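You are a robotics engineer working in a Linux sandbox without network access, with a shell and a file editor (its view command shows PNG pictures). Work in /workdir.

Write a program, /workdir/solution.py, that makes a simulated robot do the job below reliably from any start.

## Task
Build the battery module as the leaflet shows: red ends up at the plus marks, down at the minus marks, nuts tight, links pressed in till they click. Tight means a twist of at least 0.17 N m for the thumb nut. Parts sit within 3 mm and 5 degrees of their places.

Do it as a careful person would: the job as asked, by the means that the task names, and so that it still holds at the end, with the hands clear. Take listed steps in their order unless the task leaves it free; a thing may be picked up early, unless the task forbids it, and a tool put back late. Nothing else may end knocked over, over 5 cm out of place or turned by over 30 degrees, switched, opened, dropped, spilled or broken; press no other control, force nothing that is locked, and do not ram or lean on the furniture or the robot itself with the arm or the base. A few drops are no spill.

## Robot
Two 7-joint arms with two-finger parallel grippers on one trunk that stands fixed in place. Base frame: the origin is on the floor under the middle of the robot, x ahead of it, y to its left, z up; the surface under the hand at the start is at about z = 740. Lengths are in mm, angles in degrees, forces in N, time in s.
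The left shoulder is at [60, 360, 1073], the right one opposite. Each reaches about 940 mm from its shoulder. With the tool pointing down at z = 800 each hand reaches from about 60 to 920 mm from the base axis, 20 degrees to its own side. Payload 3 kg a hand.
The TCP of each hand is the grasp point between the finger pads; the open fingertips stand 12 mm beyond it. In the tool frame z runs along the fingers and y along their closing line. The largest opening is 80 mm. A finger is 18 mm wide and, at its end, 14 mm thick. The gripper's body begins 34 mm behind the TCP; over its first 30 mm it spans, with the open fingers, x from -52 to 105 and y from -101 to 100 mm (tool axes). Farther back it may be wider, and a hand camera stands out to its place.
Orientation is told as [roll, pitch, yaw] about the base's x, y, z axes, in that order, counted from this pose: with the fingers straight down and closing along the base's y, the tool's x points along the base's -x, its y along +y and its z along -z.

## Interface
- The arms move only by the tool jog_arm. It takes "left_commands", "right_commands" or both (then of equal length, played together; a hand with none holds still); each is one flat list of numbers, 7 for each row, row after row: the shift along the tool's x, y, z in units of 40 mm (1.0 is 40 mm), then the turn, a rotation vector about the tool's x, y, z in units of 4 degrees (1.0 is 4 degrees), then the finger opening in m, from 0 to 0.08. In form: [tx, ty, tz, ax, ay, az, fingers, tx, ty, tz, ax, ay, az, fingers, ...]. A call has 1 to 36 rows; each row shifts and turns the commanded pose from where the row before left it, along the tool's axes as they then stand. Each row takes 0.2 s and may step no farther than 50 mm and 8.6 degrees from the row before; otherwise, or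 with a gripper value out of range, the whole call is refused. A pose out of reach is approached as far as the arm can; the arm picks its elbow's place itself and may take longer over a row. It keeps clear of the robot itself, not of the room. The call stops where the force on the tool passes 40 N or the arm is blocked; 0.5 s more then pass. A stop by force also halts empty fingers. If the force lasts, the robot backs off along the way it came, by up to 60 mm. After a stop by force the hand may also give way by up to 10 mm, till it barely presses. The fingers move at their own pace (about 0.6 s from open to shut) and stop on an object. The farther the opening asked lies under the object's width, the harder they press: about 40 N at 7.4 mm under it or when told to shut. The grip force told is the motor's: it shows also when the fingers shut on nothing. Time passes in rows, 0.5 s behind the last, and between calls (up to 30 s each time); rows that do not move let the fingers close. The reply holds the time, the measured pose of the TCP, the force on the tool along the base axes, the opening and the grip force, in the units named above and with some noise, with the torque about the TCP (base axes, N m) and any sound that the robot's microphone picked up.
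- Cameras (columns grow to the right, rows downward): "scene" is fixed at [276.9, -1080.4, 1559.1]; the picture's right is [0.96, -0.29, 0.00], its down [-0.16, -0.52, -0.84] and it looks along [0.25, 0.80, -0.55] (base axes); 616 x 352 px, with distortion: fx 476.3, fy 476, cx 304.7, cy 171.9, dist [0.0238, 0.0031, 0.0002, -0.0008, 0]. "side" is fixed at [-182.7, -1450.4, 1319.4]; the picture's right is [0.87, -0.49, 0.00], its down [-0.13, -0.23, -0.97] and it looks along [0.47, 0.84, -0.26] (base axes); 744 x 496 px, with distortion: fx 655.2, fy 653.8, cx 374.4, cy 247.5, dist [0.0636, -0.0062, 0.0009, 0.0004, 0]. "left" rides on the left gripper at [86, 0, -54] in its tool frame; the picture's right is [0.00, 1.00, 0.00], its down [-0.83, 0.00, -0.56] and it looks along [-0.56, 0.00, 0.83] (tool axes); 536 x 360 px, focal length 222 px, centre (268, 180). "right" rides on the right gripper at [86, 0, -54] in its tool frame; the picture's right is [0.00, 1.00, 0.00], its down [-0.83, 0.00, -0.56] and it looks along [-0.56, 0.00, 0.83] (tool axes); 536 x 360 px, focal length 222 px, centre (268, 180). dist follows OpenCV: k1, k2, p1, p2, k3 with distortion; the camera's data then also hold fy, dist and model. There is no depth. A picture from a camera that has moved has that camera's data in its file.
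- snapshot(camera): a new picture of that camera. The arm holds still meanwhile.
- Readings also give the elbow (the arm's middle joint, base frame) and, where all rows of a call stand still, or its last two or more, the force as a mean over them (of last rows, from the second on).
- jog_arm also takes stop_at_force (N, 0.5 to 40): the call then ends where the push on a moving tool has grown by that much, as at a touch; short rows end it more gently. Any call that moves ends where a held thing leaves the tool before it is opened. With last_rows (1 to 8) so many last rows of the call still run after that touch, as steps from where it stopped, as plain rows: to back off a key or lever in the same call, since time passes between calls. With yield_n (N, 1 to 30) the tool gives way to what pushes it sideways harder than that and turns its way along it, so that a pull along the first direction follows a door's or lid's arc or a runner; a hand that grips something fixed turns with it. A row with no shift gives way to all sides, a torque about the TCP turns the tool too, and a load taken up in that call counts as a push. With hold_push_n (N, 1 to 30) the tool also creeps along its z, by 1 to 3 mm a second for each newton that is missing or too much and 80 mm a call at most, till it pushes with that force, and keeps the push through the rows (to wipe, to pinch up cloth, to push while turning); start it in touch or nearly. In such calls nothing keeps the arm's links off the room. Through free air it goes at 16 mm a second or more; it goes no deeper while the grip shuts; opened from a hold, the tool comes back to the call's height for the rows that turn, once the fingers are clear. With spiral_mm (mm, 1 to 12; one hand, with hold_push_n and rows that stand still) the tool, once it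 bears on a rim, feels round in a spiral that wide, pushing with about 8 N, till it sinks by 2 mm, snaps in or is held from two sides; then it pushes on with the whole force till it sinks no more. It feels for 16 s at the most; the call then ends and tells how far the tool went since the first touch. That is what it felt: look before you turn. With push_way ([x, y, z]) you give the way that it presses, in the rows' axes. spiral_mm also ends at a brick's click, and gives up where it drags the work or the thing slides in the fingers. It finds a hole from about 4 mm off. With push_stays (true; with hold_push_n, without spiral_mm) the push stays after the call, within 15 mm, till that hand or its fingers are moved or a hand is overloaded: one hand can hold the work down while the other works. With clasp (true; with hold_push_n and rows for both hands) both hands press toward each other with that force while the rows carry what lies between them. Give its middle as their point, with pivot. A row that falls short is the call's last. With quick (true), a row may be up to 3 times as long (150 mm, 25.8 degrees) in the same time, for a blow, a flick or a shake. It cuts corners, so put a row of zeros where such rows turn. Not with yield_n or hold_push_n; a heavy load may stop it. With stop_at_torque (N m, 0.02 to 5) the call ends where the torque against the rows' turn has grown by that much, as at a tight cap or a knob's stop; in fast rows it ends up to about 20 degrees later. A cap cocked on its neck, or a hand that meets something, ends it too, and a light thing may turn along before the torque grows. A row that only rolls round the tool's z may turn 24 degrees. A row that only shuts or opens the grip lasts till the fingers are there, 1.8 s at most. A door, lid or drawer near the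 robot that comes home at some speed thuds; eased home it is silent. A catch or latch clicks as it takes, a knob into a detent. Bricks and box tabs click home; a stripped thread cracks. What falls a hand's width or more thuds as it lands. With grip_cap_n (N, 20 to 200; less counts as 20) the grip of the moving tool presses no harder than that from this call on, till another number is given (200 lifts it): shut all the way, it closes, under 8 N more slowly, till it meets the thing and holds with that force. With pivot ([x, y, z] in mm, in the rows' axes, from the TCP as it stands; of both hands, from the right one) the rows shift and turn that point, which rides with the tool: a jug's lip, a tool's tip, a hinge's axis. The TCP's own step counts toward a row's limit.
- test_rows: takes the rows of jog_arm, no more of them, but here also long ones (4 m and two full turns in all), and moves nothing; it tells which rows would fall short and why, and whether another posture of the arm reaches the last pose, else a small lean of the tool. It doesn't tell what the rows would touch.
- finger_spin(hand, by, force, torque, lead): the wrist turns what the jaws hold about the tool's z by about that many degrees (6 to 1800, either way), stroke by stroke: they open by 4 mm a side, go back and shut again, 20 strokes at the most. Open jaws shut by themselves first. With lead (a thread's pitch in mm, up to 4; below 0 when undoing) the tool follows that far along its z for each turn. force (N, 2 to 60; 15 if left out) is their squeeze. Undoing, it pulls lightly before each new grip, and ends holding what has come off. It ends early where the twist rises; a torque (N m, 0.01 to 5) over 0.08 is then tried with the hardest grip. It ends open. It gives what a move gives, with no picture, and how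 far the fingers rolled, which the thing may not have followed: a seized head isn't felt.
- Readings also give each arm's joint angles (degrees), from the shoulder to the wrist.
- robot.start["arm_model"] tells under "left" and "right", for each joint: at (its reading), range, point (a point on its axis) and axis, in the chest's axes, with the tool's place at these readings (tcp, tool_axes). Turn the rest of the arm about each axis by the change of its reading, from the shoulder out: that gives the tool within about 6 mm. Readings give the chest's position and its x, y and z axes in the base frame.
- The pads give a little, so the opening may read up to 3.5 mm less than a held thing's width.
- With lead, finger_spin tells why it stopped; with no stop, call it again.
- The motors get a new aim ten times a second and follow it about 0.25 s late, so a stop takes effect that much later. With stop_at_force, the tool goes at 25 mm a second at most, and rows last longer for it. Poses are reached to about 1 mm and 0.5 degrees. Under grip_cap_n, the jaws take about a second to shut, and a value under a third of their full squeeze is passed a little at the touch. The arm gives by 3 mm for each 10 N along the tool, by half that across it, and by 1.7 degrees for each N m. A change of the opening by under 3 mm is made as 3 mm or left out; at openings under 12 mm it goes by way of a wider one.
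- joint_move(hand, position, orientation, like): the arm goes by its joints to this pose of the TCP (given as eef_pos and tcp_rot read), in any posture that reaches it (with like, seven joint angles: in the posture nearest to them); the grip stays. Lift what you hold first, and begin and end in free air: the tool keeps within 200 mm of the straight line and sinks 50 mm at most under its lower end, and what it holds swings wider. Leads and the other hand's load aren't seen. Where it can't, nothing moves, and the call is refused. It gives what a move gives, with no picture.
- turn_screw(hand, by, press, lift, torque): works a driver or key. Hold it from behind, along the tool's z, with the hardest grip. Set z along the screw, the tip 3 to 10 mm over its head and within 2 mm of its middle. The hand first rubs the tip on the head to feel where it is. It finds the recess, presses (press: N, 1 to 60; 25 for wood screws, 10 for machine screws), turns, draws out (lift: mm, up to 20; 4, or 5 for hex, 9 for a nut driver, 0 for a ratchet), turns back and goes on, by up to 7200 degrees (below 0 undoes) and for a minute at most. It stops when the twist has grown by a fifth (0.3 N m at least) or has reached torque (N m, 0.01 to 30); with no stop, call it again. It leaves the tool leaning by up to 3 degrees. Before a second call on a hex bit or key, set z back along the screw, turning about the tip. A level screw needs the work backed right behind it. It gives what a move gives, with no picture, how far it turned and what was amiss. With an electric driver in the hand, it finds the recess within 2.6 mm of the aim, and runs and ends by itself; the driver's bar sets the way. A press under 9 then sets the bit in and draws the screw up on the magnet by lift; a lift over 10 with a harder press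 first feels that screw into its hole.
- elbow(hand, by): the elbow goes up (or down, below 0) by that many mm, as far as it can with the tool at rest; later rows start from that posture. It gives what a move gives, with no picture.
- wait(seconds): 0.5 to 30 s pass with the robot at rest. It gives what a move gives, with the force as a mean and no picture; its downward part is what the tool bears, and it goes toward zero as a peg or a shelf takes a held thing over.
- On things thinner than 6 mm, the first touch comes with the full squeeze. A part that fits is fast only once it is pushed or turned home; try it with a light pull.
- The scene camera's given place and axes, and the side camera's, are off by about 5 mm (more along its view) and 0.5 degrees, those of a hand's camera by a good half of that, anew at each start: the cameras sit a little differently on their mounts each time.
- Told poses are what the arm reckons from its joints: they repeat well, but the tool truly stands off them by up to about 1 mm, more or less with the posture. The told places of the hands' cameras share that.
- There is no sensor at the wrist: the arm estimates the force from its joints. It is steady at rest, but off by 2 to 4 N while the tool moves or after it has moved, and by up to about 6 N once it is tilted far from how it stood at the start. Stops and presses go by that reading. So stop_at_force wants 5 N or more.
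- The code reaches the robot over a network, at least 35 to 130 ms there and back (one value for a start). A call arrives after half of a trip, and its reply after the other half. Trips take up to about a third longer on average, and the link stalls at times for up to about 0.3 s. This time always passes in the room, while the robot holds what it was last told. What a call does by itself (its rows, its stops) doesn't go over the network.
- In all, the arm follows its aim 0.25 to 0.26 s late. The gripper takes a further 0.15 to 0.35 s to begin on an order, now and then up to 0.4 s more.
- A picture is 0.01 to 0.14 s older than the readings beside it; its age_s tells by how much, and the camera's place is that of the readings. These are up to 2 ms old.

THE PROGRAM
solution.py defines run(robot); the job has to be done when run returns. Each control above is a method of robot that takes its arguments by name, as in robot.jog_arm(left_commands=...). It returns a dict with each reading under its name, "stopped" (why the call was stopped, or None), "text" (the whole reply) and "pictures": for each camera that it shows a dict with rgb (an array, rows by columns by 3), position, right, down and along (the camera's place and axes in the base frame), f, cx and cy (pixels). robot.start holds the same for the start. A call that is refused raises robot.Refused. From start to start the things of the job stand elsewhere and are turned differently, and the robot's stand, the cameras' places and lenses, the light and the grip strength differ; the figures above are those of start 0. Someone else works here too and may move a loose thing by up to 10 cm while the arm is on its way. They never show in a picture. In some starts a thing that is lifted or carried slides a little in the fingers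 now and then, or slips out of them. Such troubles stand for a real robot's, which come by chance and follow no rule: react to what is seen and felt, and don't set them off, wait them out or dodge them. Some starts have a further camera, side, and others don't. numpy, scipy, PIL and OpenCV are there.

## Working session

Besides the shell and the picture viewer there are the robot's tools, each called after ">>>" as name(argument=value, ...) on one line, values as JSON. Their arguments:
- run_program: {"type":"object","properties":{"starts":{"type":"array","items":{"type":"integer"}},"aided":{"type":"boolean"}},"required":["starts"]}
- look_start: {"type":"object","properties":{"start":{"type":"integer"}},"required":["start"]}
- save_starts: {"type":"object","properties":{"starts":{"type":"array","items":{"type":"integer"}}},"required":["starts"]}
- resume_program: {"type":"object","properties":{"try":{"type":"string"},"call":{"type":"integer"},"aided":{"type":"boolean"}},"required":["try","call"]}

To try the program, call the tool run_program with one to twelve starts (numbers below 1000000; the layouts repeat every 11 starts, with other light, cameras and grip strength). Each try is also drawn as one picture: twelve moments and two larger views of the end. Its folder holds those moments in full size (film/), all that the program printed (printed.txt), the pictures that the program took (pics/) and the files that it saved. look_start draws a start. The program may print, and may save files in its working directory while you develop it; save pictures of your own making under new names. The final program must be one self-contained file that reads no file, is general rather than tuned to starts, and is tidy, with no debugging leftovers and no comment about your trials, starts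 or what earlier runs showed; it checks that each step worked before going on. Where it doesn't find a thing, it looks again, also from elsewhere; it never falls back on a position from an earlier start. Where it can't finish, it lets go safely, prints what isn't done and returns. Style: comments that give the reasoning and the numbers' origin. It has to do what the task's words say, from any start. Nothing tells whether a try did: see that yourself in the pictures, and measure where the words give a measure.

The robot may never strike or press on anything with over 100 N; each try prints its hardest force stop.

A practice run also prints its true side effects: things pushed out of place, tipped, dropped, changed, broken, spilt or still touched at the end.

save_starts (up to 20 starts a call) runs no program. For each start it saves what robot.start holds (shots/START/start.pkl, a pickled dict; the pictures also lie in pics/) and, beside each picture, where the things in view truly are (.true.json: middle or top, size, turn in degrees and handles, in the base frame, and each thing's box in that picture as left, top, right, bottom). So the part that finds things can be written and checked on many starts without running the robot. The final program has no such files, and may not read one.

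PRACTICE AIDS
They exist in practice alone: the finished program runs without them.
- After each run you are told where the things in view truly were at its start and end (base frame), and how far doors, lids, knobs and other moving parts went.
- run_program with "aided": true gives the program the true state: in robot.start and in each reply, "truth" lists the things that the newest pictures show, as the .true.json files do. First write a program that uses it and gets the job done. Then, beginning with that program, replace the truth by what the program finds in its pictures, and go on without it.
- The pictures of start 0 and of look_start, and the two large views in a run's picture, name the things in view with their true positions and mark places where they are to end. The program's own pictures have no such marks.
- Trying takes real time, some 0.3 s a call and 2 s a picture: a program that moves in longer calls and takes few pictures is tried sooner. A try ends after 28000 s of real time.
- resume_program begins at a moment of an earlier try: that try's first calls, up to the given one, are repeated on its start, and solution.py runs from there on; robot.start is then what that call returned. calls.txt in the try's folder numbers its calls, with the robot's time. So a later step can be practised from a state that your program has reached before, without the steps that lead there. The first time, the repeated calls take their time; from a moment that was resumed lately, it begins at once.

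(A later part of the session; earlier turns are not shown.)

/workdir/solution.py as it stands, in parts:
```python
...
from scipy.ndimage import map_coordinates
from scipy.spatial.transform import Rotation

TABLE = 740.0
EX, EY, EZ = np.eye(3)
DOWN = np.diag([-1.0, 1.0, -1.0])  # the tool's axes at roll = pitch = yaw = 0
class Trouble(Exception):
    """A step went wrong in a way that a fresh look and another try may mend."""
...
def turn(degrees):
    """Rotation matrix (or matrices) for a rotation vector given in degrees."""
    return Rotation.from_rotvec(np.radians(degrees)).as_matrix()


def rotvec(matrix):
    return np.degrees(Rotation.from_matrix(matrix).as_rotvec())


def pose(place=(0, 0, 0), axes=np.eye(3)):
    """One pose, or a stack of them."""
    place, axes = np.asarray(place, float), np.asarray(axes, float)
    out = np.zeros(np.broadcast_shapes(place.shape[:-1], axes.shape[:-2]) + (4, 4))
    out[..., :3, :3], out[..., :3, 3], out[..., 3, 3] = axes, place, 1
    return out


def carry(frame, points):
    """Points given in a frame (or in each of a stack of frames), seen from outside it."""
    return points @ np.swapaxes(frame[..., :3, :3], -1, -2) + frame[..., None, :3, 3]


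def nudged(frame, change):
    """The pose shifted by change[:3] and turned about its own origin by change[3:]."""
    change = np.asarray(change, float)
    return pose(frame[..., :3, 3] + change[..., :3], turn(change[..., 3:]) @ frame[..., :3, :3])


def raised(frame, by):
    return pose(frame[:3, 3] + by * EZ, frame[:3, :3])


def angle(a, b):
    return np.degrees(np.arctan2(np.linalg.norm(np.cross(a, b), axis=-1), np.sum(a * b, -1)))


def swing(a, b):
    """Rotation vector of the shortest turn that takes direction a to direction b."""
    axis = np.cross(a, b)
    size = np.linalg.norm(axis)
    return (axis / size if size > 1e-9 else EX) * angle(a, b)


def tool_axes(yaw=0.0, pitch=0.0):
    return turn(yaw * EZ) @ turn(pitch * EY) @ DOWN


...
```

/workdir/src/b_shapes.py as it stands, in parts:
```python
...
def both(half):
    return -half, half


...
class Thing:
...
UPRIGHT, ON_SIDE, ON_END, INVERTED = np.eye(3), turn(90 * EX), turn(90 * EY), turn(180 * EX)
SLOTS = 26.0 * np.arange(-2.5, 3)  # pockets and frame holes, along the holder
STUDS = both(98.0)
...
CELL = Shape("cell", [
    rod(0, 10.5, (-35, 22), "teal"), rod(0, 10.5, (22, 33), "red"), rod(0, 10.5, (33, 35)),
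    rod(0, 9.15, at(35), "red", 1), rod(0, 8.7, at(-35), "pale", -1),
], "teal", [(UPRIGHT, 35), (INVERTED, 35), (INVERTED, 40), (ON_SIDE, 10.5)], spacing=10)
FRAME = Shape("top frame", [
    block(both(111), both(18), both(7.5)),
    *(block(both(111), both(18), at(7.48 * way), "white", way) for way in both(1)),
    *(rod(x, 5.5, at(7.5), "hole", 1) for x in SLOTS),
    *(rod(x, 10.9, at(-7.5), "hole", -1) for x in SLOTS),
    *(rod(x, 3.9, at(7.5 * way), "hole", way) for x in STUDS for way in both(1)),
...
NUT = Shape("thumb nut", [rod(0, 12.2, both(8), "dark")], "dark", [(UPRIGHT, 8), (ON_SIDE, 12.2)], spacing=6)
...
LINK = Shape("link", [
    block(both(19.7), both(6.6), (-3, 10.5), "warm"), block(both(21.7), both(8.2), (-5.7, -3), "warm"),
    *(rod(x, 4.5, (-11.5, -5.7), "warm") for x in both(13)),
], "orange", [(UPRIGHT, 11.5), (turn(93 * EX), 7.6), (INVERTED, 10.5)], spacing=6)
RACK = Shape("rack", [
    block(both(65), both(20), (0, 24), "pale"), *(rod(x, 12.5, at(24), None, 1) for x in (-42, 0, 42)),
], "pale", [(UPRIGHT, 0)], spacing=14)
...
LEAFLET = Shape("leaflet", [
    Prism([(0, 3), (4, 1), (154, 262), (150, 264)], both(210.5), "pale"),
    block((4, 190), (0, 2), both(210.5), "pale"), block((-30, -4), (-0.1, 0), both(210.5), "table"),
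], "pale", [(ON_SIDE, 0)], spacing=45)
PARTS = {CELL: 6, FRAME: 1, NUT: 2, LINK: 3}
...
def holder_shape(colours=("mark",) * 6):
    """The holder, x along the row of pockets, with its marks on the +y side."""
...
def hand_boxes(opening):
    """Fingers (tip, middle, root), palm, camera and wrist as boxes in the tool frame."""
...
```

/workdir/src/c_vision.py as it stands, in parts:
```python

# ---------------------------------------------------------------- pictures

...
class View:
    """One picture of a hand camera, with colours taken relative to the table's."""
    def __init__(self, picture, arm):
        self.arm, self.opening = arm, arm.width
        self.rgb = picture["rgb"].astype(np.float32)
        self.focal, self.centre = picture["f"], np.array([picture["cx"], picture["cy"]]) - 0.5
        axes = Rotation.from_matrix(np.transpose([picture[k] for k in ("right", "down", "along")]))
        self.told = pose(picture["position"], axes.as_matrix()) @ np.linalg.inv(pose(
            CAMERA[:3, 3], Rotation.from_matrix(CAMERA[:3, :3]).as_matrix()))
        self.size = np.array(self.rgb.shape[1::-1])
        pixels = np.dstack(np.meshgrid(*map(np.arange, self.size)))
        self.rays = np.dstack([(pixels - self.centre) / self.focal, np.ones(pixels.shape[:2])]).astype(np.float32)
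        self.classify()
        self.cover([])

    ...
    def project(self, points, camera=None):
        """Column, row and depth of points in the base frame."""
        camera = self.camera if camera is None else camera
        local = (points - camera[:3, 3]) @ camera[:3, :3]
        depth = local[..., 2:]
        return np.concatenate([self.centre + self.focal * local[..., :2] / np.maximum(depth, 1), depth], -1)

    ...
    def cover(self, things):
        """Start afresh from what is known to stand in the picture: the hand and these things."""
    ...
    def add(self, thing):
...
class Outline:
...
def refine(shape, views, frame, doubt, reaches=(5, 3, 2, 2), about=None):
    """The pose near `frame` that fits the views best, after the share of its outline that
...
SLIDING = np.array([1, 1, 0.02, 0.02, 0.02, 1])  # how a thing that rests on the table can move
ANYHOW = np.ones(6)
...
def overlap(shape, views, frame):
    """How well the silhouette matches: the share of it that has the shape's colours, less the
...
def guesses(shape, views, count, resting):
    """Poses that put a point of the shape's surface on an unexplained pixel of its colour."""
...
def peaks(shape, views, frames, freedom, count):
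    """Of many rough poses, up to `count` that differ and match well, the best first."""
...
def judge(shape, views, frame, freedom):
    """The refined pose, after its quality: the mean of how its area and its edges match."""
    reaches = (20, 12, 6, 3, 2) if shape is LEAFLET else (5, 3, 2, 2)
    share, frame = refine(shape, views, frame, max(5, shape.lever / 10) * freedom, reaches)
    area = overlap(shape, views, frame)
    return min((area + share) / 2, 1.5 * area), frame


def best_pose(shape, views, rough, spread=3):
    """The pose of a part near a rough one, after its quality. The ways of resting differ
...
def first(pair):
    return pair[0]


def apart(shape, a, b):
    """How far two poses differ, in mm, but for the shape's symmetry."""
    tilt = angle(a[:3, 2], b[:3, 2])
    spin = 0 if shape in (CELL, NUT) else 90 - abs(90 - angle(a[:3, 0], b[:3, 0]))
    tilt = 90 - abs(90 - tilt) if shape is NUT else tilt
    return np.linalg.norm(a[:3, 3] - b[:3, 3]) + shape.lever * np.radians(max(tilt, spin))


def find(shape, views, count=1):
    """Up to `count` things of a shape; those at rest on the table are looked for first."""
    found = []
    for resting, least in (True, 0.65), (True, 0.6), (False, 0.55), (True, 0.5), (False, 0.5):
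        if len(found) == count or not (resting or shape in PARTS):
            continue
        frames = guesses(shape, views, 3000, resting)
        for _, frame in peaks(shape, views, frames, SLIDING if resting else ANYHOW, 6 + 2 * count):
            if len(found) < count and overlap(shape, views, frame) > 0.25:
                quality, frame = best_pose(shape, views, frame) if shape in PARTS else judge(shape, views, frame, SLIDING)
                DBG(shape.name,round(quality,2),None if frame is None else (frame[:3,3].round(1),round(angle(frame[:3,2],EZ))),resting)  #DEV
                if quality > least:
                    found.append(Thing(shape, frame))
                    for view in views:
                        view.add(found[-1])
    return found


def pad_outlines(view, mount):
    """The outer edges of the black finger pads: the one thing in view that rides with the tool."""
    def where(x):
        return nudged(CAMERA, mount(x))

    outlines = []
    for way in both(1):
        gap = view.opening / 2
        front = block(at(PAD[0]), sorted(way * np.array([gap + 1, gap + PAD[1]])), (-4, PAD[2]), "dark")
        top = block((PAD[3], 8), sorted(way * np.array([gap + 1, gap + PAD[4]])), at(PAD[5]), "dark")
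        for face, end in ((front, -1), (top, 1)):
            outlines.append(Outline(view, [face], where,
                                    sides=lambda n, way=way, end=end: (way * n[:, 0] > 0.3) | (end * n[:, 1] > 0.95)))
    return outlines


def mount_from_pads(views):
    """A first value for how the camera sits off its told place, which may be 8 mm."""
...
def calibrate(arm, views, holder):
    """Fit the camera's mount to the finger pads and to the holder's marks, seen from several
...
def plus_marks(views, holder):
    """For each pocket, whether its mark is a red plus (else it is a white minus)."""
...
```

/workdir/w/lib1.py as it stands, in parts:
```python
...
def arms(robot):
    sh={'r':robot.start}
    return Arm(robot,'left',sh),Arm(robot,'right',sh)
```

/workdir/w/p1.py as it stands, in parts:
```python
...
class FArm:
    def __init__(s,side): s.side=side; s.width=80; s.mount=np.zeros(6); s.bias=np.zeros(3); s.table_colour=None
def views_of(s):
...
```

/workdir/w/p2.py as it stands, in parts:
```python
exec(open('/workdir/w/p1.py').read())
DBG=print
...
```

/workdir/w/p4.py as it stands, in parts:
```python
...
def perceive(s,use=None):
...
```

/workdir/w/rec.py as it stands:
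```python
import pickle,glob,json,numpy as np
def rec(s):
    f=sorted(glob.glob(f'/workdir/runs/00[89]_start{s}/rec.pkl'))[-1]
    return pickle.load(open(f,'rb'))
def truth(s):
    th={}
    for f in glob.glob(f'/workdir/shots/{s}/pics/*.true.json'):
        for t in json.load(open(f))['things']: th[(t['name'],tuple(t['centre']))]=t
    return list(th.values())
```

```bash
cd /workdir; python3 - <<'E'
p='src/c_vision.py'; s=open(p).read()
a=s.index('def find(shape'); b=s.index('def pad_outlines')
s=s[:a]+'''def find(shape, views, count=1):
    """Up to `count` things of a shape. Those at rest on the table are looked for first, and
    a middling match is taken only when two searches have shown no better one."""
    found, matches = [], []

    def accept(least):
        for quality, frame in sorted(matches, key=first, reverse=True):
            if quality > least and len(found) < count and overlap(shape, views, frame) > 0.25:
                found.append(Thing(shape, frame))
                for view in views:
                    view.add(found[-1])

    for resting, least in (True, 0.68), (True, 0.56), (False, 0.56), (True, 0.5), (False, 0.5):
        if len(found) < count and (resting or shape in PARTS):
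            frames = guesses(shape, views, 3000, resting)
            for _, frame in peaks(shape, views, frames, SLIDING if resting else ANYHOW, 6 + 2 * count):
                known = any(apart(shape, frame, other) < 9 for _, other in matches)
                if len(found) < count and not known and overlap(shape, views, frame) > 0.25:
                    matches.append(best_pose(shape, views, frame) if shape in PARTS
                                   else judge(shape, views, frame, SLIDING))
                    DBG(shape.name,round(matches[-1][0],2),(matches[-1][1][:3,3].round(1),round(angle(matches[-1][1][:3,2],EZ))),resting)  #DEV
                    accept(0.68)
            accept(least)
    return found


'''+s[b:]
open(p,'w').write(s)
E
cat > src/d_arm.py <<'E'

# ---------------------------------------------------------------- the arms

class Arm:
    """One arm, driven by absolute poses. The rows of jog_arm are relative to the
    commanded pose, which the robot does not tell, so it is tracked here as `aim`."""

    def __init__(self, robot, side):
        self.robot, self.side = robot, side
        self.sign = 1 if side == "left" else -1
        self.shoulder = np.array([60.0, 360.0 * self.sign, 1073.0])
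        self.mount = np.zeros(6)  # how the camera sits off its told place
        self.bias = np.zeros(3)  # from the tool's place as a picture tells it to its true place
        self.lead = np.zeros(3)  # from the tool's reading to its place as a picture tells it
        self.table_colour = None
        self.part, self.grasp = None, None  # what it holds, and the tool's pose in that thing's frame
        self.read(robot.start)
        self.aim, self.opening = self.tool, 80.0
        self.home = pose([400, 430 * self.sign, 1050], DOWN)  # clear of the work and of the other arm
        self.posture = None

    def read(self, reply):
        self.reply = reply
        axes = Rotation.from_euler("xyz", reply[self.side + "_tcp_rot"], degrees=True).as_matrix()
        self.told = pose(reply[self.side + "_eef_pos"], axes @ DOWN)
        self.width = reply[self.side + "_gripper_width"]

    @property
    def tool(self):
        return pose(self.told[:3, 3] + self.lead + self.bias, self.told[:3, :3])

    def correct(self, bias, views):
        """Take over the calibration: the views are of the arm at rest."""
        before = self.tool
        self.bias, self.lead = bias, np.median([view.lead for view in views], 0)
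        self.aim = self.tool @ np.linalg.inv(before) @ self.aim

    def look(self, things=()):
        view = View(self.robot.snapshot(camera=self.side)["pictures"][self.side], self)
        view.cover(things)
        return view

    def wrist_angles(self, tool):
        """The tool's lean (a rotation vector) and its yaw. The yaw is counted round the
        middle of the last joint's range, so a plain blend of two never crosses its stop."""
        lean = swing(-EZ, tool[..., :3, 2])
        across = np.einsum("...ij,...j->...i", turn(-lean), tool[..., :3, 1])
        yaw = np.degrees(np.arctan2(-across[..., 0], across[..., 1]))
        middle = self.middle_yaw(tool)
        return lean, middle + (yaw - middle + 180) % 360 - 180

    def middle_yaw(self, tool):
        out = tool[..., :3, 3] - 207 * tool[..., :3, 2] - self.shoulder
        return np.degrees(np.arctan2(out[..., 1], out[..., 0])) - 45 * self.sign

    def strain(self, tools):
        """How awkward each tool pose is; infinite out of reach. By the arm's model the wrist
        lies 207 mm behind the TCP and 88 mm off its axis, at most 719 mm from the shoulder,
        and the last joint turns 166 degrees each way."""
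        out = tools[..., :3, 3] - 207 * tools[..., :3, 2] - self.shoulder
        along = np.sum(out * tools[..., :3, 2], -1)
        stretch = np.hypot(along, np.sqrt(np.maximum(np.sum(out ** 2, -1) - along ** 2, 0)) - 88)
        lean, yaw = self.wrist_angles(tools)
        twist = abs(yaw - self.middle_yaw(tools))
        crossing = -self.sign * (out[..., 1] + self.shoulder[1])  # the wrist, into the other arm's half
        cost = (0.1 * np.linalg.norm(lean, axis=-1) + 0.15 * np.maximum(stretch - 660, 0)
                + 0.15 * np.maximum(twist - 110, 0) + 0.03 * np.maximum(crossing, 0))
        return np.where((stretch < 708) & (stretch > 280) & (twist < 155) & (crossing < 200), cost, np.inf)

    def between(self, start, end, step, twist):
        """Poses from start (left out) to end, at most step mm and twist degrees apart."""
        (lean0, yaw0), (lean1, yaw1) = self.wrist_angles(start), self.wrist_angles(end)
        sweep = np.hypot(yaw1 - yaw0, np.linalg.norm(lean1 - lean0))
        shift = end[:3, 3] - start[:3, 3]
        count = int(max(1, np.ceil(np.linalg.norm(shift) / step), np.ceil(sweep / twist)))
        while True:
            part = np.linspace(0, 1, count + 1)[:, None]
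            axes = turn(lean0 + part * (lean1 - lean0)) @ turn((yaw0 + part * (yaw1 - yaw0)) * EZ) @ DOWN
            if np.linalg.norm(rotvec(axes[1:] @ axes[:-1].transpose(0, 2, 1)), axis=1).max() <= twist:
                return list(pose(start[:3, 3] + part * shift, axes)[1:])
            count += 1

    def rows(self, poses):
        out = []
        for before, after in zip([self.aim] + poses, poses):
            change = np.linalg.inv(before) @ after
            out += [*change[:3, 3] / 40, *rotvec(change[:3, :3]) / 4, self.opening / 1000]
        return {self.side + "_commands": [float(value) for value in out]}

    def go(self, *way, opening=None, step=45, rest=0, **options):
        """Move through the poses; returns why the robot stopped, or None."""
        if opening is not None:
            self.opening = float(np.clip(opening, 0, 80))
        poses = []
        for start, end in zip((self.aim,) + way, way):
            # The arm trails its aim by a row, so a still row keeps it from cutting a corner.
            poses += [start] * bool(poses) + self.between(start, end, step, 8)
        poses += (poses[-1:] or [self.aim]) * rest
        for done in range(0, len(poses), 36):
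            batch = poses[done:done + 36]
            self.read(self.robot.jog_arm(**self.rows(batch), **options))
            self.aim = batch[-1]
            if self.reply["stopped"]:
                break
        miss = np.r_[self.tool[:3, 3] - self.aim[:3, 3], rotvec(self.tool[:3, :3] @ self.aim[:3, :3].T)]
        LOGGO(self, miss, options)  #DEV
        if self.reply["stopped"] or "hold_push_n" in options or np.linalg.norm(miss[:3]) > 2.5:
            self.aim = self.tool
        else:
            # Half of the miss is taken as an error of the tracked aim, half as joint friction.
            self.aim = nudged(self.aim, miss / 2)
        if self.part and self.width < 5:
            name, self.part = self.part.shape.name, None
            raise Trouble(f"the {name} slipped out of the fingers")
        return self.reply["stopped"]

    def reach(self, *way, **options):
        """Move through free air, and make sure of having arrived."""
        stopped = self.go(*way, **options)
        if stopped or np.linalg.norm(self.tool[:3, 3] - way[-1][:3, 3]) > 4 or np.linalg.norm(
                rotvec(self.tool[:3, :3] @ way[-1][:3, :3].T)) > 3:
            raise Trouble(f"the {self.side} arm did not get through: {stopped or 'out of reach'}")

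    def reaches(self, way):
        poses = []
        for start, end in zip([self.aim] + way, way):
            poses += self.between(start, end, 1000, 45)
        try:
            text = self.robot.test_rows(**self.rows(poses))["text"]
        except self.robot.Refused:
            return False
        log('   test_rows', text[:300]) if "every row is in reach" not in text else 0  #DEV
        return "every row is in reach" in text
E
cat > src/e_plan.py <<'E'

# ---------------------------------------------------------------- planning

def face(across, along, spacing):
    """Points (across, z) on a face that the pads can press on."""
    return np.array(list(itertools.product(np.arange(-across, across + 0.1, spacing), np.arange(*along, spacing))))


# The ways to take each part. The fingers close along the part's y after a turn about its z:
# that turn, the width, the best places of the TCP (across, z), and the face that is pressed.
GRIPS = {
    CELL: [(90, 21, [(0, z) for z in (-29, -10, 10, 29)], face(0, (-35, 35), 1))],
    NUT: [(90, 24.4, [(0, 0)], face(0, (-7.5, 8), 1))],
    FRAME: [(0, 36, [(x, 0) for x in (0, -30, 30, -60, 60)], face(80, (-6, 7), 3))],
    LINK: [(0, 13.2, [(0, 4)], face(18, (-2, 10), 3)), (90, 39.4, [(0, 4)], face(6, (-2, 10.5), 2.4))],
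}
# The least room that each of hand_boxes needs; the wrist's shape is known only roughly.
MARGINS = np.array([1.5] * 6 + [4] * 5 + [8] * 2)
FINGERTIPS = np.array([[x, 0, 12] for x in both(9)])
SIDE_VIEW = np.array([[x, 0, z] for xs, _, zs in hand_boxes(0) for x in xs for z in zs])


def twins(shape, frame, step=15):
    """The poses in which a part looks the same; a round one gets its x level first."""
    if shape in (CELL, NUT) and abs(frame[2, 2]) < 0.99:
        level = np.cross(EZ, frame[:3, 2]) / np.linalg.norm(np.cross(EZ, frame[:3, 2]))
        frame = pose(frame[:3, 3], np.transpose([level, np.cross(frame[:3, 2], level), frame[:3, 2]]))
    spins = np.arange(0, 360, step if shape in (CELL, NUT) else 180)
    return frame @ pose(axes=turn(spins[:, None] * EZ))


def room(tool, opening, cloud, load=None):
    """How far the hand, with the corners of its load, stays clear of the points and the table,
    beyond its margins. More than 30 mm is not told apart."""
    boxes, margins = hand_boxes(opening), MARGINS
    if load is not None:
        boxes, margins = np.r_[boxes, [np.c_[load.min(0), load.max(0)]]], np.r_[margins, 1.5]
    lowest = tool[2, 3] + (boxes * tool[2, :3, None]).min(2).sum(1)
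    local = (cloud[cloud[:, 2] > lowest.min() - 30] - tool[:3, 3]) @ tool[:3, :3]
    local = local[np.all(abs(local[:, :2]) < 140, 1), None]
    gaps = np.linalg.norm(np.maximum(np.maximum(boxes[..., 0] - local, local - boxes[..., 1]), 0), axis=2)
    return (gaps - margins).min(initial=30), lowest.min() - TABLE


def shaft_room(tool, opening, cloud):
    """The room on the way straight down to a tool pose."""
    least = np.inf
    for height in (0, 12, 30, 60, 100):
        least = min(least, room(raised(tool, height), opening, cloud)[0])
        if least < 0:
            break
    return least


def grasps(shape, start, end):
    """The grasps (tool poses in the part's frame) that keep the hand 2 mm off the table at
    both poses of the part, each with its width and cost. The TCP backs away from its best
    place as far as that needs, while enough of the face stays between the pads."""
    for spin, width, places, points in GRIPS[shape]:
        across, closing, _ = turn(spin * EZ).T
        if abs(start[2, :3] @ closing) > 0.45 or abs(end[2, :3] @ closing) > 0.07:
            continue
        axes = tool_axes(spin, np.arange(-180, 180, 3.0))
        floors = [(frame[2, :3], frame[2, 3] - TABLE - 2, SIDE_VIEW) for frame in (start, end)]
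        if shape is LINK:  # the fingertips stay on the handle, above the wider plate
            floors.insert(0, (EZ, 2.2, FINGERTIPS))
        for offset, z in places:
            tools = pose(offset * across + z * EZ, axes)
            for up, height, corners in floors:
                lack = np.maximum(-height - (carry(tools, corners) @ up).min(1), 0)
                tools[:, :3, 3] += lack[:, None] * (up - (up @ closing) * closing)
            local = carry(np.linalg.inv(tools), points[:, :1] * across + points[:, 1:] * EZ)
            bite = np.sum((abs(local[..., 0]) < 8) & (abs(local[..., 2] - 3) < 7.5), 1)
            heights = tools[:, :3, 3] @ (start[2, :3] + end[2, :3])
            costs = 0.8 * np.maximum(12 - bite, 0) + 0.1 * abs(offset) - 0.1 * heights * (shape is CELL)
            leans = np.maximum(*(angle(axes[:, :, 2], -frame[2, :3]) for frame in (start, end)))
            for k in np.flatnonzero((bite >= 4) & (leans < 76)):
                yield tools[k], width, costs[k]


class Move:
    """One arm takes a part at `pick` and brings it to the pose `target`."""

    def __init__(self, arm, part, start, grasp, width, opening, target):
        self.arm, self.part, self.grasp, self.width, self.opening = arm, part, grasp, width, opening
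        self.pick, self.target = start @ grasp, target


def best_target(arm, grasp, width, targets, costs, cloud):
    """The cheapest of the part's target poses at which this grasp has room, after its cost."""
    costs = costs + arm.strain(targets @ grasp)
    best = (np.inf, None)
    for k in np.argsort(costs)[:24]:
        if costs[k] < best[0]:
            best = min(best, (costs[k] + crowding(shaft_room(targets[k] @ grasp, width + 9, cloud)), targets[k]), key=first)
    return best


def crowding(space):
    return 1.5 * max(6 - space, 0) if space > 0 else np.inf


def best_move(arms, part, targets, costs, cloud, lean=76):
    """The cheapest move of a part to one of the targets, which differ in place and yaw only.
    There the tool leans by `lean` at most. The robot itself has the last word on reach."""
    shape, options, ends = part.shape, [], {}
    kinds = {}
    for start in twins(shape, part.pose):
        key = tuple(start[2, :3].round(1) + 0.0)
        if key not in kinds:
            kinds[key] = [g for g in grasps(shape, start, targets[0])
                          if angle(g[0][:3, 2], -targets[0][2, :3]) < lean + 1]
        if kinds[key]:
            picks = start @ np.array([grasp for grasp, _, _ in kinds[key]])
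            for arm in arms:
                turning = np.linalg.norm(rotvec(picks[:, :3, :3] @ arm.aim[:3, :3].T), axis=1)
                away = np.linalg.norm(part.place[:2] - arm.aim[:2, 3]) > 100
                for k, strain in enumerate(arm.strain(picks) + 0.015 * turning + 2 * away):
                    grasp, width, cost = kinds[key][k]
                    if np.isfinite(strain):
                        if (arm, key, k) not in ends:
                            ends[arm, key, k] = [np.min(costs + arm.strain(targets @ grasp)), None]
                        options.append((cost + strain + ends[arm, key, k][0], arm, start, grasp, width, ends[arm, key, k]))
    around = np.vstack([cloud, part.cloud()])
    queue, ready = sorted((o for o in options if np.isfinite(o[0])), key=first, reverse=True), []
    for _ in range(900):
        if ready and (not queue or ready[-1][0] <= queue[-1][0]):
            move = ready.pop()[1]
            place = move.target @ move.grasp
            if move.arm.reaches([raised(move.pick, 60), move.pick, raised(move.pick, 100), raised(place, 60), place]):
                return move
            # Its near neighbours would fail alike.
            queue = [o for o in queue if o[1] is not move.arm or np.linalg.norm(rotvec(
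                (o[2] @ o[3])[:3, :3] @ move.pick[:3, :3].T)) > 10]
        elif queue:
            cost, arm, start, grasp, width, end = queue.pop()
            if end[1] is None or np.isfinite(end[1][0]):
                space, opening = max((shaft_room(start @ grasp, width + gap, around), width + gap) for gap in (16, 10))
                if space > 0:
                    end[1] = end[1] or best_target(arm, grasp, width, targets, costs, cloud)
                    cost += crowding(space) + end[1][0] - end[0]
                    if np.isfinite(cost):
                        ready.append((cost, Move(arm, part, start, grasp, width, opening, end[1][1])))
                        ready.sort(key=first, reverse=True)
    return None


def route(arm, end, opening, cloud):
    """The lowest free way to a tool pose: straight up, across, straight down. Where the
    leaflet is in the way of that, the hand draws back toward the robot to turn."""
    load = carry(np.linalg.inv(arm.grasp), arm.part.shape.corners) if arm.part else None
    for limit in (np.inf, 620, 500):
        for height in np.arange(TABLE + 40, 1060, 20):
            way = list(raised(np.array([arm.aim, end]), np.maximum(height - np.r_[arm.aim[2, 3], end[2, 3]], 0)))
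            way[1:1] = [nudged(p, [min(limit - p[0, 3], 0), 0, 0, 0, 0, 0]) for p in way if limit < np.inf]
            poses = [p for a, b in zip(way, way[1:]) for p in arm.between(a, b, 20, 10)]
            if all(min(room(p, opening, cloud, load)) > 14 for p in way[:1] + poses[::-1]):
                way = [arm.aim] + way + [end]
                return [b for a, b in zip(way, way[1:]) if not np.allclose(a, b)] or [end]
    raise Trouble("no free way for the hand")
E
cat > src/f_job.py <<'E'

# ---------------------------------------------------------------- the job

class Goal:
    """A part's seat in the holder. Coming down, it first meets something `entry` mm higher."""

    def __init__(self, name, shape, frame, entry):
        self.name, self.shape, self.pose, self.entry = name, shape, frame, entry

    def height(self, frame):
        return frame[2, 3] - self.pose[2, 3]

    def guides(self, frame):
        """Whether a part with this pose has entered its seat, if not all the way."""
        level = raised(frame, -self.height(frame))
        return apart(self.shape, level, self.pose) < 5 and -4 < self.height(frame) < self.entry + 3


# Where each hand camera looks from (x, y to its own side, z, yaw, pitch), high above the
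# leaflet's reach. The second set looks behind what hid a part from the first.
LOOKOUTS = [[(540, 330, 1000, 0, 10), (760, 330, 980, 0, 10), (660, 90, 980, 0, 10)],
            [(420, 150, 980, 0, 0), (640, 150, 930, -70, 0), (700, 260, 930, 60, 0), (620, 470, 980, 0, 10)]]


class Job:
    def __init__(self, robot):
        self.robot = robot
        self.arms = [Arm(robot, side) for side in ("left", "right")]
        self.holder, self.goals = None, []
        self.scenery, self.built, self.loose = [], [], []  # leaflet and racks; parts in place; the others

    def things(self, but=None):
        return [t for t in [self.holder] + self.scenery + self.built + self.loose if t and t is not but]

    def cloud(self, but=None):
        return np.vstack([np.zeros((0, 3))] + [thing.cloud() for thing in self.things(but)])

    def travel(self, arm, end, opening=None):
        """Bring a hand to a pose through free air; the other one leaves the work first."""
        for other in self.arms:
            if other is not arm and np.linalg.norm(other.aim[:3, 3] - other.home[:3, 3]) > 20:
                other.reach(*route(other, other.home, other.width, self.cloud()))
        way = route(arm, end, max(arm.width, opening or 0), self.cloud(arm.part))
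        if len(way) > 1 and opening is not None:  # the fingers open only once they are up
            arm.reach(way.pop(0))
        arm.reach(*way, opening=opening, rest=1)

    # ---- looking

    def pictures(self, lookouts):
        views = []
        for arm in sorted(self.arms, key=lambda a: a.aim[2, 3]):
            for x, y, z, yaw, pitch in lookouts:
                self.travel(arm, pose([x, y * arm.sign, z], tool_axes(yaw * arm.sign, pitch)), 80)
                views.append(arm.look())
        return views

    def learn_holder(self):
        """Find the holder and calibrate both hands on it. Returns the pictures taken."""
        views = [View(self.robot.start["pictures"][arm.side], arm) for arm in self.arms]
        for lookouts in LOOKOUTS:
            views += self.pictures(lookouts)
            for arm in self.arms:
                arm.mount = mount_from_pads([view for view in views if view.arm is arm][:2])
            for view in views:
                view.cover([])
            found = find(holder_shape(), views)
            if found:
                break
        else:
            raise Trouble("the holder is not found")
        holder, = found
        plus = plus_marks(views, holder)
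        if plus.sum() != 3:
            raise Trouble("the plus and minus marks are not clear")
        holder.shape = holder_shape(np.where(plus, "red", "white"))
        self.holder = holder
        self.search(views)
        seen = []
        for arm in self.arms[::-1]:
            close = []
            for yaw in (0, 75, -75):
                place = [*holder.place[:2] + [-25, 45 * arm.sign], TABLE + 145]
                self.travel(arm, pose(place, tool_axes(yaw * arm.sign)), 80)
                close.append(arm.look(self.things(holder)))
            for view in views:
                view.cover(self.things(holder))
            seen.append((arm, close, calibrate(arm, [view for view in views if view.arm is arm] + close, holder)))
        middle = np.mean([frame for _, _, frame in seen], 0)
        holder.pose = pose([*middle[:2, 3], TABLE], Rotation.from_matrix(middle[:3, :3]).as_matrix())
        for arm, close, frame in seen:
            arm.correct(holder.place - frame[:3, 3], close)
            log('calib', arm.side, arm.mount, arm.bias, arm.lead, holder.place)  #DEV
        self.list_goals(plus)

    def list_goals(self, plus):
        """The leaflet's steps, in order. Heights are of each part's middle over the table."""
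        def goal(name, shape, x, z, entry, axes=UPRIGHT):
            return Goal(name, shape, self.holder.pose @ pose([x, 0, z], axes), entry)

        self.goals = [goal(f"cell in pocket {6 - k}", CELL, SLOTS[k], 49, 17, UPRIGHT if plus[k] else INVERTED)
                      for k in sorted(range(6), key=lambda k: (not plus[k], -k))]
        self.goals.append(goal("top frame", FRAME, 0, 80, 35))
        self.goals += [goal(f"{side} thumb nut", NUT, x, 95.5, 20) for side, x in zip(("right", "left"), STUDS)]
        self.goals += [goal(f"link {k}-{k + 1}", LINK, x, 93.2, 6) for k, x in ((1, 52), (3, 0), (5, -52))]

    def search(self, views):
        """Find all that is not built in yet; returns whether every part is accounted for."""
        self.scenery = [thing for thing in self.scenery if thing.shape is LEAFLET]
        self.loose = []
        for view in views:
            view.cover(self.things())
        if not self.scenery:
            self.scenery = find(LEAFLET, views)
        for shape in (FRAME, RACK, CELL, LINK, NUT):
            if shape is RACK:
                self.scenery += find(RACK, views, 2)
            else:
                self.loose += find(shape, views, PARTS[shape] - sum(part.shape is shape for part in self.built))
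        LOGSURVEY(self, views)  #DEV
        return len(self.loose + self.built) == sum(PARTS.values())

    def survey(self):
        views = []
        for lookouts in LOOKOUTS:
            views += self.pictures(lookouts)
            if self.search(views):
                break

    def look_closely(self, arm, part):
        """Renew a part's pose from a picture; someone may have moved it meanwhile."""
        view = arm.look(self.things(part))
        quality, frame = best_pose(part.shape, [view], part.pose)
        LOGLOOK('close', view, part, quality, frame)  #DEV
        if quality < 0.55:
            raise Trouble(f"the {part.shape.name} is not where it was")
        part.pose = frame

    def look_at_load(self, arm):
        """Renew the grasp from a picture. The pads leave the part free to slide in their
        plane and to turn about their closing line, but no more."""
        view, part = arm.look(self.things(arm.part)), arm.part
        expected = view.tool @ np.linalg.inv(arm.grasp)
        share, frame = refine(part.shape, [view], expected, [2, 0.2, 2, 0.3, 3, 0.3], (10, 6, 3, 2, 2), view.tool)
        LOGLOAD(view, part, share, expected, frame)  #DEV
        if share > 0.4:
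            arm.grasp = np.linalg.inv(frame) @ view.tool

    # ---- moving parts

    def spots(self, part, goal, axes, height):
        """Poses on free table in front of the holder, with their costs: near is good, and so
        is a place from which an arm can go on to the goal."""
        grid = np.array([[x, y, TABLE + height] for x in range(380, 700, 40) for y in range(-400, 401, 40)], float)
        free = cKDTree(self.cloud(part)[:, :2]).query(grid[:, :2])[0] - part.shape.lever
        onward = np.min([arm.strain(pose(grid, DOWN)) + arm.strain(pose(goal.pose[:3, 3], tool_axes(-45 * arm.sign)))
                         .clip(max=30) for arm in self.arms], 0)
        costs = (onward + 0.2 * np.maximum(60 - free, 0)
                 + 0.01 * sum(np.linalg.norm(grid - place, axis=1) for place in (part.place, goal.pose[:3, 3])))
        best = [k for k in np.argsort(costs) if free[k] > 20][:12]
        yaws = turn(np.arange(0, 360, 30)[:, None] * EZ) @ axes
        return pose(grid[best, None], yaws).reshape(-1, 4, 4), np.repeat(costs[best], len(yaws))

    def plan(self, part, goal):
        """Straight to the goal if that can be done, else to the table, turned as far toward
        the goal's way up as one move allows."""
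        shape, cloud = part.shape, self.cloud(part)
        if goal.shape is shape and angle(part.pose[:3, 2], goal.pose[:3, 2]) < 8:
            seats = twins(shape, goal.pose)
            move = best_move(self.arms, part, seats, np.zeros(len(seats)), cloud, SEATING_LEAN[shape])
            if move:
                return move, goal
        rests = {angle(axes[:, 2], goal.pose[:3, 2] if goal.shape is shape else EZ): (axes, height)
                 for axes, height in shape.rests[::-1]}
        for _, (axes, height) in sorted(rests.items(), key=first):
            for twin in (axes, axes @ turn(180 * EZ))[:1 if abs(axes[2, 2]) > 0.9 else 2]:
                targets, costs = self.spots(part, goal, twin, height)
                move = len(targets) and best_move(self.arms, part, targets, costs, cloud)
                if move:
                    return move, None
        raise Trouble(f"no room to take the {shape.name}")

    def take(self, part, goal):
        """Look at the part from just above its grasp, take it, and tell where it is to go."""
        move, seat = self.plan(part, goal)
        for _ in range(4):
            arm, above = move.arm, raised(move.pick, 45)
            self.travel(arm, above, move.opening)
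            self.look_closely(arm, part)
            move, seat = self.plan(part, goal)
            LOGMOVE(move, seat)  #DEV
            if move.arm is arm and apart(LINK, above, raised(move.pick, 45)) < 15 and angle(above[:3, 0], move.pick[:3, 0]) < 30:
                break
        else:
            raise Trouble(f"the {part.shape.name} looks different from every side")
        arm.reach(raised(move.pick, 45), opening=move.opening)
        arm.reach(raised(move.pick, 25), stop_at_force=10)
        arm.reach(move.pick, stop_at_force=10, step=5)
        arm.go(opening=0, rest=2)
        if abs(arm.width - move.width + 0.5) > 4.5:
            raise Trouble(f"the fingers missed the {part.shape.name}")
        # Closing has drawn the part to the middle between the pads.
        grasp = np.linalg.inv(move.pick @ np.linalg.inv(move.grasp)) @ arm.tool
        across = move.grasp[:3, 1]
        arm.part, arm.grasp = part, pose(grasp[:3, 3] - (grasp[:3, 3] @ across) * across,
                                         turn(swing(grasp[:3, 1], across)) @ grasp[:3, :3])
        self.loose.remove(part)
        return move, seat

    def let_go(self, arm, gap=9):
        """Open the fingers a little and rise; the part stays where the hand held it."""
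        part, arm.part = arm.part, None
        part.pose = arm.tool @ np.linalg.inv(arm.grasp)
        self.loose.append(part)
        arm.go(opening=arm.width + gap, rest=3)
        arm.reach(raised(arm.aim, 20), step=10)
        arm.reach(raised(arm.aim, 25), rest=1)

    def set_down(self, arm, target):
        self.travel(arm, raised(target @ arm.grasp, 40))
        self.look_at_load(arm)
        tool = self.aligned(arm, target)
        arm.reach(raised(tool, 10))
        arm.go(raised(tool, -1), stop_at_force=6, step=2)
        self.let_go(arm)

    def aligned(self, arm, target):
        return target @ arm.grasp

    def fit_in(self, arm, goal, seat):
        """Lower the held part into its seat, feeling for the way in if it meets a rim."""
        self.travel(arm, raised(seat @ arm.grasp, goal.entry + 14))
        self.look_at_load(arm)
        tool = seat @ arm.grasp
        for height in (10, 6, 3):  # each step takes out half of what friction left over
            arm.reach(raised(tool, goal.entry + height), rest=1)
        arm.go(raised(tool, -3), stop_at_force=8, step=3)
        left = goal.height(arm.tool @ np.linalg.inv(arm.grasp))
        log('  fit_in', goal.name, 'left %.1f' % left, (arm.tool - tool)[:2, 3], arm.reply['text'][:200])  #DEV
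        if goal.shape is NUT: raise SystemExit  #DEV
        if left > goal.entry - 3:
            arm.go(rest=1, hold_push_n=10, spiral_mm=4, push_way=[float(v) for v in -arm.tool[2, :3]])
            left = goal.height(arm.tool @ np.linalg.inv(arm.grasp))
            log('  spiral', goal.name, 'left %.1f' % left, (arm.tool - tool)[:2, 3], arm.reply['text'][:300])  #DEV
            if left > goal.entry - 3:
                raise Trouble(f"the way in is not found for the {goal.name}")
        part = arm.part
        self.let_go(arm)
        view = arm.look(self.things(part))
        quality, frame = judge(part.shape, [view], goal.pose, ANYHOW / 3)
        LOGLOOK('check', view, Thing(part.shape, goal.pose), quality, frame)  #DEV
        part.pose = goal.pose
        self.loose.remove(part)
        self.built.append(part)

    def choose(self, goal):
        parts = [part for part in self.loose if part.shape is goal.shape]
        if not parts:
            raise Trouble(f"no loose {goal.shape.name} is found")
        return min(parts, key=lambda part: 1000 * round(angle(part.pose[:3, 2], goal.pose[:3, 2]) / 90)
                   + np.linalg.norm(part.place - goal.pose[:3, 3]))

    def fill(self, goal):
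        for _ in range(5):
            move, seat = self.take(self.choose(goal), goal)
            if seat:
                return self.fit_in(move.arm, goal, move.target)
            self.set_down(move.arm, move.target)
        raise Trouble(f"no way to bring a part to the {goal.name}")

    def recover(self):
        for arm in self.arms:
            if arm.part:
                arm.reach(raised(arm.aim, 30))
                targets, costs = self.spots(arm.part, self.goals[0], UPRIGHT, 0)
                raise SystemExit
        self.survey()

    def build(self):
        self.learn_holder()
        while self.goals:
            for attempt in range(4):
                try:
                    if attempt:
                        self.recover()
                    self.fill(self.goals[0])
                    break
                except Trouble as trouble:
                    print(f"{self.goals[0].name}: {trouble}")
                    log('TROUBLE', trouble)  #DEV
            else:
                return
            self.goals.pop(0)


SEATING_LEAN = {CELL: 30, FRAME: 20, NUT: 0, LINK: 20}


def run(robot):
    job = Job(robot)
    job.build()
E
cat > src/z_dev.py <<'E'


# ======== DEV
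import pickle, time, traceback
np.set_printoptions(precision=2, suppress=True, linewidth=200)
_LOG = open('log.txt', 'w'); _N = [0]; _JOB = [None]; _CLOCK = [0]
def log(*a): print('%6.1f' % _CLOCK[0], *a, file=_LOG, flush=True)
def DBG(*a): log('     cand', *a)
def _ypr(T):
    return '%s tilt %.1f yaw %.1f' % (T[:3, 3].round(1), angle(T[:3, 2], EZ), np.degrees(np.arctan2(T[1, 0], T[0, 0])))
def LOGGO(arm, miss, options):
    r = arm.reply; _CLOCK[0] = r['clock']
    heard = [l for l in r['text'].split('\n') if 'heard' in l]
    log('    go', arm.side[0], arm.tool[:3, 3].round(1), np.round(r[arm.side + '_tcp_rot']), 'miss', miss.round(1), 'w %.1f' % arm.width, 'F', np.round(r[arm.side + '_ft_force']), options or '', r['stopped'] or '', heard or '')
def _draw(v, things, name, sc=2, cols=((0, 255, 0), (255, 0, 255))):
    im = cv2.resize(np.ascontiguousarray(v.rgb[:, :, ::-1]).astype(np.uint8), None, fx=sc, fy=sc, interpolation=cv2.INTER_CUBIC)
    for t, col in things:
        eye = np.linalg.inv(t.pose) @ v.camera
        for p in t.shape.prisms:
            q = v.project(carry(t.pose, p.corners))
            if q[:, 2].min() < 10 or p.facing * (eye[2, 3] - p.z[0]) < 0: continue
            h = cv2.convexHull(((q[:, :2] + .5) * sc - .5).astype(np.float32))
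            cv2.polylines(im, [np.round(h * 16).astype(np.int32)], True, cols[col], 1, cv2.LINE_AA, 4)
    _N[0] += 1
    cv2.imwrite('v%03d_%s.jpg' % (_N[0], name), cv2.rotate(im, cv2.ROTATE_180), [1, 90])
    return _N[0]
def _keep(n, view, **more):
    a = view.arm
    pickle.dump(dict(pic=view.picture, side=a.side, mount=a.mount, bias=a.bias, width=view.opening, table=a.table_colour,
                     things=[(t.shape.name, t.pose) for t in _JOB[0].things()], **more), open('d%03d.pkl' % n, 'wb'))
def LOGSURVEY(job, views):
    for t in job.things(): log('  found', t.shape.name, _ypr(t.pose))
    for v in views: _keep(_draw(v, [(t, 0) for t in job.things()], 'survey', 1), v, kind='survey')
def LOGLOOK(tag, view, part, quality, frame):
    n = _draw(view, [(part, 1), (Thing(part.shape, frame), 0)], tag)
    _keep(n, view, kind=tag, shape=part.shape.name, before=part.pose, after=frame)
    log('  %s#%d' % (tag, n), part.shape.name, 'q %.2f' % quality, _ypr(frame), 'moved', (frame - part.pose)[:3, 3].round(1))
def LOGLOAD(view, part, share, expected, frame):
    n = _draw(view, [(Thing(part.shape, expected), 1), (Thing(part.shape, frame), 0)], 'load')
    _keep(n, view, kind='load', shape=part.shape.name, before=expected, after=frame)
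    R = view.tool[:3, :3]
    log('  load#%d' % n, part.shape.name, 'share %.2f' % share, 'shift(tool)', (R.T @ (frame - expected)[:3, 3]).round(2), 'turn', (R.T @ rotvec(frame[:3, :3] @ expected[:3, :3].T)).round(2))
def LOGMOVE(move, seat):
    a = move.arm; place = move.target @ move.grasp
    f = lambda T: '%s lean %.0f yaw %.0f' % (T[:3, 3].round(1), angle(T[:3, 2], -EZ), a.wrist_angles(T)[1])
    log('  move', a.side, move.part.shape.name, 'pick', f(move.pick), 'open', move.opening, '->', seat.name if seat else 'table', f(place))
_View_init = View.__init__
def _vi(self, picture, arm): self.picture = picture; _View_init(self, picture, arm)
View.__init__ = _vi
_Job_init = Job.__init__
def _ji(self, robot): _JOB[0] = self; _Job_init(self, robot)
Job.__init__ = _ji
_run = run
def run(robot):
    t = time.time()
    try: _run(robot)
    except SystemExit: log('EXIT')
    except Exception: log(traceback.format_exc()); print(traceback.format_exc()[-400:])
    job = _JOB[0]
    pickle.dump(dict(arms=[(a.mount, a.bias, a.lead, a.table_colour, a.aim, a.opening, a.grasp) for a in job.arms], holder=job.holder and job.holder.pose,
                     scenery=[(t.shape.name, t.pose) for t in job.scenery], built=[(t.shape.name, t.pose) for t in job.built], loose=[(t.shape.name, t.pose) for t in job.loose]), open('state.pkl', 'wb'))
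    log('wall %.0f cpu %.0f' % (time.time() - t, time.process_time()))
E
cat > w/build.sh <<'E'
#!/bin/bash
# build.sh dev|final [extra tail]
cd /workdir/src
if [ "$1" = final ]; then cat a_head.py b_shapes.py c_vision.py d_arm.py e_plan.py f_job.py | grep -v '#DEV$' > ../solution.py
else cat a_head.py b_shapes.py c_vision.py d_arm.py e_plan.py f_job.py z_dev.py $2 > ../solution.py; fi
python3 -m py_compile ../solution.py && wc -l ../solution.py
E
chmod +x w/build.sh
python3 - <<'E'
p='/workdir/src/a_head.py'; s=open(p).read()
s=s.replace("from scipy.spatial.transform import Rotation","from scipy.spatial import cKDTree\nfrom scipy.spatial.transform import Rotation")
open(p,'w').write(s)
p='/workdir/src/c_vision.py'; s=open(p).read()
s=s.replace("""        self.size = np.array(self.rgb.shape[1::-1])""","""        self.lead = self.told[:3, 3] - arm.told[:3, 3]
        self.size = np.array(self.rgb.shape[1::-1])""")
open(p,'w').write(s)
p='/workdir/w/p1.py'; s=open(p).read()
s=s.replace("s.table_colour=None","s.table_colour=None; s.told=np.eye(4)")
open(p,'w').write(s)
E
w/build.sh dev
```

```text
1370 ../solution.py
```

```bash
cd /workdir; export OMP_NUM_THREADS=1 OPENBLAS_NUM_THREADS=1
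cat > w/cache.py <<'E'
__name__='x'
exec(open('/workdir/w/p4.py').read())
import pickle
for s in map(int,sys.argv[1:]):
    V,things=perceive(s)
    pickle.dump([(t.shape.name,t.pose) for t in things],open(f'/workdir/w/things{s}.pkl','wb'))
E
(python3 w/cache.py 0 2 4 6 8 10 > w/l1.txt &  python3 w/cache.py 1 3 5 7 9 > w/l2.txt; wait); cut -c1-150 w/l1.txt w/l2.txt | grep -v "^start" | awk '{print}' | grep -E "rack|link|nut|leaflet" | cut -c1-140
```

```text
   leaflet 1 / 1 3.5 s  [869. -54. 739.] 2  q ['0.8']
   rack 1 / 2 3.4 s  [641. 135. 740.] 90  q ['0.74', '0.32', '0.33', '0.33']
   link 3 / 3 3.3 s  [0.7 t1 y-0] [0.6 t1 y-0] [0.8 t1 y-1]  q ['0.77', '0.76', '0.77']
   thumb nut 2 / 2 1.4 s  [0.2 t0] [0.8 t0]  q ['0.77', '0.7']
   leaflet 1 / 1 3.3 s  [860. -41. 741.] 11  q ['0.81']
   rack 2 / 2 2.3 s  [640. 286. 740.] -90 [750. 285. 740.] -90  q ['0.75', '0.64', '0.44', '0.64', '0.39']
   link 3 / 3 3.1 s  [0.9 t1 y1] [1.3 t1 y-0] [1.1 t1 y0]  q ['0.77', '0.79', '0.73']
   thumb nut 2 / 2 1.0 s  [0.3 t0] [0.4 t1]  q ['0.7', '0.71']
   leaflet 1 / 1 3.5 s  [823.  36. 741.] 9  q ['0.79']
   rack 2 / 2 2.8 s  [589. 235. 740.] 90 [699. 235. 740.] -90  q ['0.7', '0.64', '0.46', '0.47', '0.64', '0.48', '0.47', '0.46', '0.46', '0.
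   link 3 / 3 19.0 s  [0.8 t0 y-180] [1.0 t1 y1] [5.5 t88 y179]  q ['0.85', '0.74', '0.55', '0.56', '0.54', '0.56', '0.58', '0.55', '0.56', 
   thumb nut 2 / 2 1.3 s  [0.3 t1] [0.7 t0]  q ['0.72', '0.69']
   leaflet 1 / 1 3.2 s  [ 808. -155.  740.] -3  q ['0.69']
   rack 0 / 2 3.0 s   q ['0.32', '0.31', '0.32', '0.3', '0.32', '0.32']
   link 3 / 3 2.6 s  [1.3 t1 y1] [1.1 t1 y0] [0.6 t1 y-0]  q ['0.82', '0.82', '0.82']
   thumb nut 2 / 2 2.6 s  [0.9 t0] [0.3 t0]  q ['0.79', '0.18', '0.16', '0.17', '0.85']
   leaflet 1 / 1 2.8 s  [939. -35. 741.] -8  q ['0.8']
   rack 2 / 2 2.0 s  [690. 235. 739.] 90 [800. 235. 740.] -90  q ['0.66', '0.65', '0.68']
   link 3 / 3 3.0 s  [0.9 t1 y0] [1.9 t1 y2] [1.2 t1 y2]  q ['0.82', '0.68', '0.77']
   thumb nut 2 / 2 0.8 s  [1.0 t0] [1.7 t1]  q ['0.76', '0.72']
   leaflet 1 / 1 2.8 s  [937.  80. 740.] -13  q ['0.81']
   rack 2 / 2 2.7 s  [690. 286. 740.] -90 [800. 286. 740.] 90  q ['0.71', '0.56']
   link 3 / 3 2.7 s  [0.9 t1 y0] [0.9 t1 y0] [0.9 t1 y0]  q ['0.76', '0.74', '0.78']
   thumb nut 2 / 2 1.0 s  [0.5 t0] [0.1 t0]  q ['0.77', '0.69']
   leaflet 1 / 1 3.4 s  [778. -53. 741.] -6  q ['0.84']
   rack 2 / 2 2.7 s  [590. 285. 740.] 90 [700. 285. 740.] 90  q ['0.65', '0.72', '0.45', '0.41', '0.4', '0.43', '0.42', '0.46', '0.41', '0.4
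   link 3 / 3 3.5 s  [0.9 t2 y-0] [1.0 t1 y0] [0.4 t1 y0]  q ['0.78', '0.86', '0.8']
   thumb nut 2 / 2 8.7 s  [0.8 t1] [0.1 t0]  q ['0.75', '0.59', '0.59', '0.37', '0.46', '0.41', '0.41', '0.51', '0.49', '0.59', '0.37', '0.4
   leaflet 1 / 1 3.3 s  [936.   5. 740.] 13  q ['0.78']
   rack 2 / 2 2.2 s  [691. 235. 740.] 90 [800. 235. 740.] 90  q ['0.65', '0.68', '0.65', '0.5']
   link 3 / 3 11.4 s  [1.6 t1 y-1] [1.4 t1 y-1] [2.5 t1 y-0]  q ['0.67', '0.71', '0.66', '0.66', '0.66', '0.67', '0.67', '0.67', '0.67']
   thumb nut 2 / 2 4.6 s  [2.1 t0] [4.3 t90]  q ['0.68', '0.59', '0.59', '0.33', '0.25', '0.28', '0.33', '0.37', '0.26']
   leaflet 1 / 1 3.1 s  [945.  75. 739.] -14  q ['0.8']
   rack 2 / 2 2.1 s  [690. 285. 740.] 90 [800. 285. 740.] -90  q ['0.68', '0.61']
   link 3 / 3 3.1 s  [1.6 t1 y1] [0.7 t1 y-0] [0.9 t1 y1]  q ['0.73', '0.73', '0.7']
   thumb nut 2 / 2 1.2 s  [0.3 t0] [0.1 t0]  q ['0.74', '0.69']
   leaflet 1 / 1 3.2 s  [841. -97. 741.] 8  q ['0.82']
   rack 1 / 2 3.1 s  [590. 136. 740.] -90  q ['0.71', '0.33', '0.32', '0.29', '0.31', '0.3']
   link 3 / 3 3.0 s  [0.5 t1 y0] [1.1 t1 y-0] [4.9 t88 y-179]  q ['0.74', '0.7', '0.84']
   thumb nut 2 / 2 6.5 s  [1.0 t0] [4.3 t90]  q ['0.74', '0.62', '0.62', '0.25', '0.25', '0.25', '0.21', '0.23', '0.25', '0.19', '0.23', '0.
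   leaflet 1 / 1 3.1 s  [826. -68. 740.] -8  q ['0.84']
   rack 2 / 2 2.5 s  [590. 236. 740.] -90 [700. 236. 740.] -90  q ['0.76', '0.66', '0.51', '0.49', '0.52', '0.51', '0.51', '0.52', '0.51', '
   link 3 / 3 2.7 s  [0.9 t1 y1] [1.0 t1 y-0] [2.0 t1 y-0]  q ['0.72', '0.79', '0.77']
   thumb nut 2 / 2 1.6 s  [0.9 t1] [4.2 t90]  q ['0.69', '0.67', '0.68']
```

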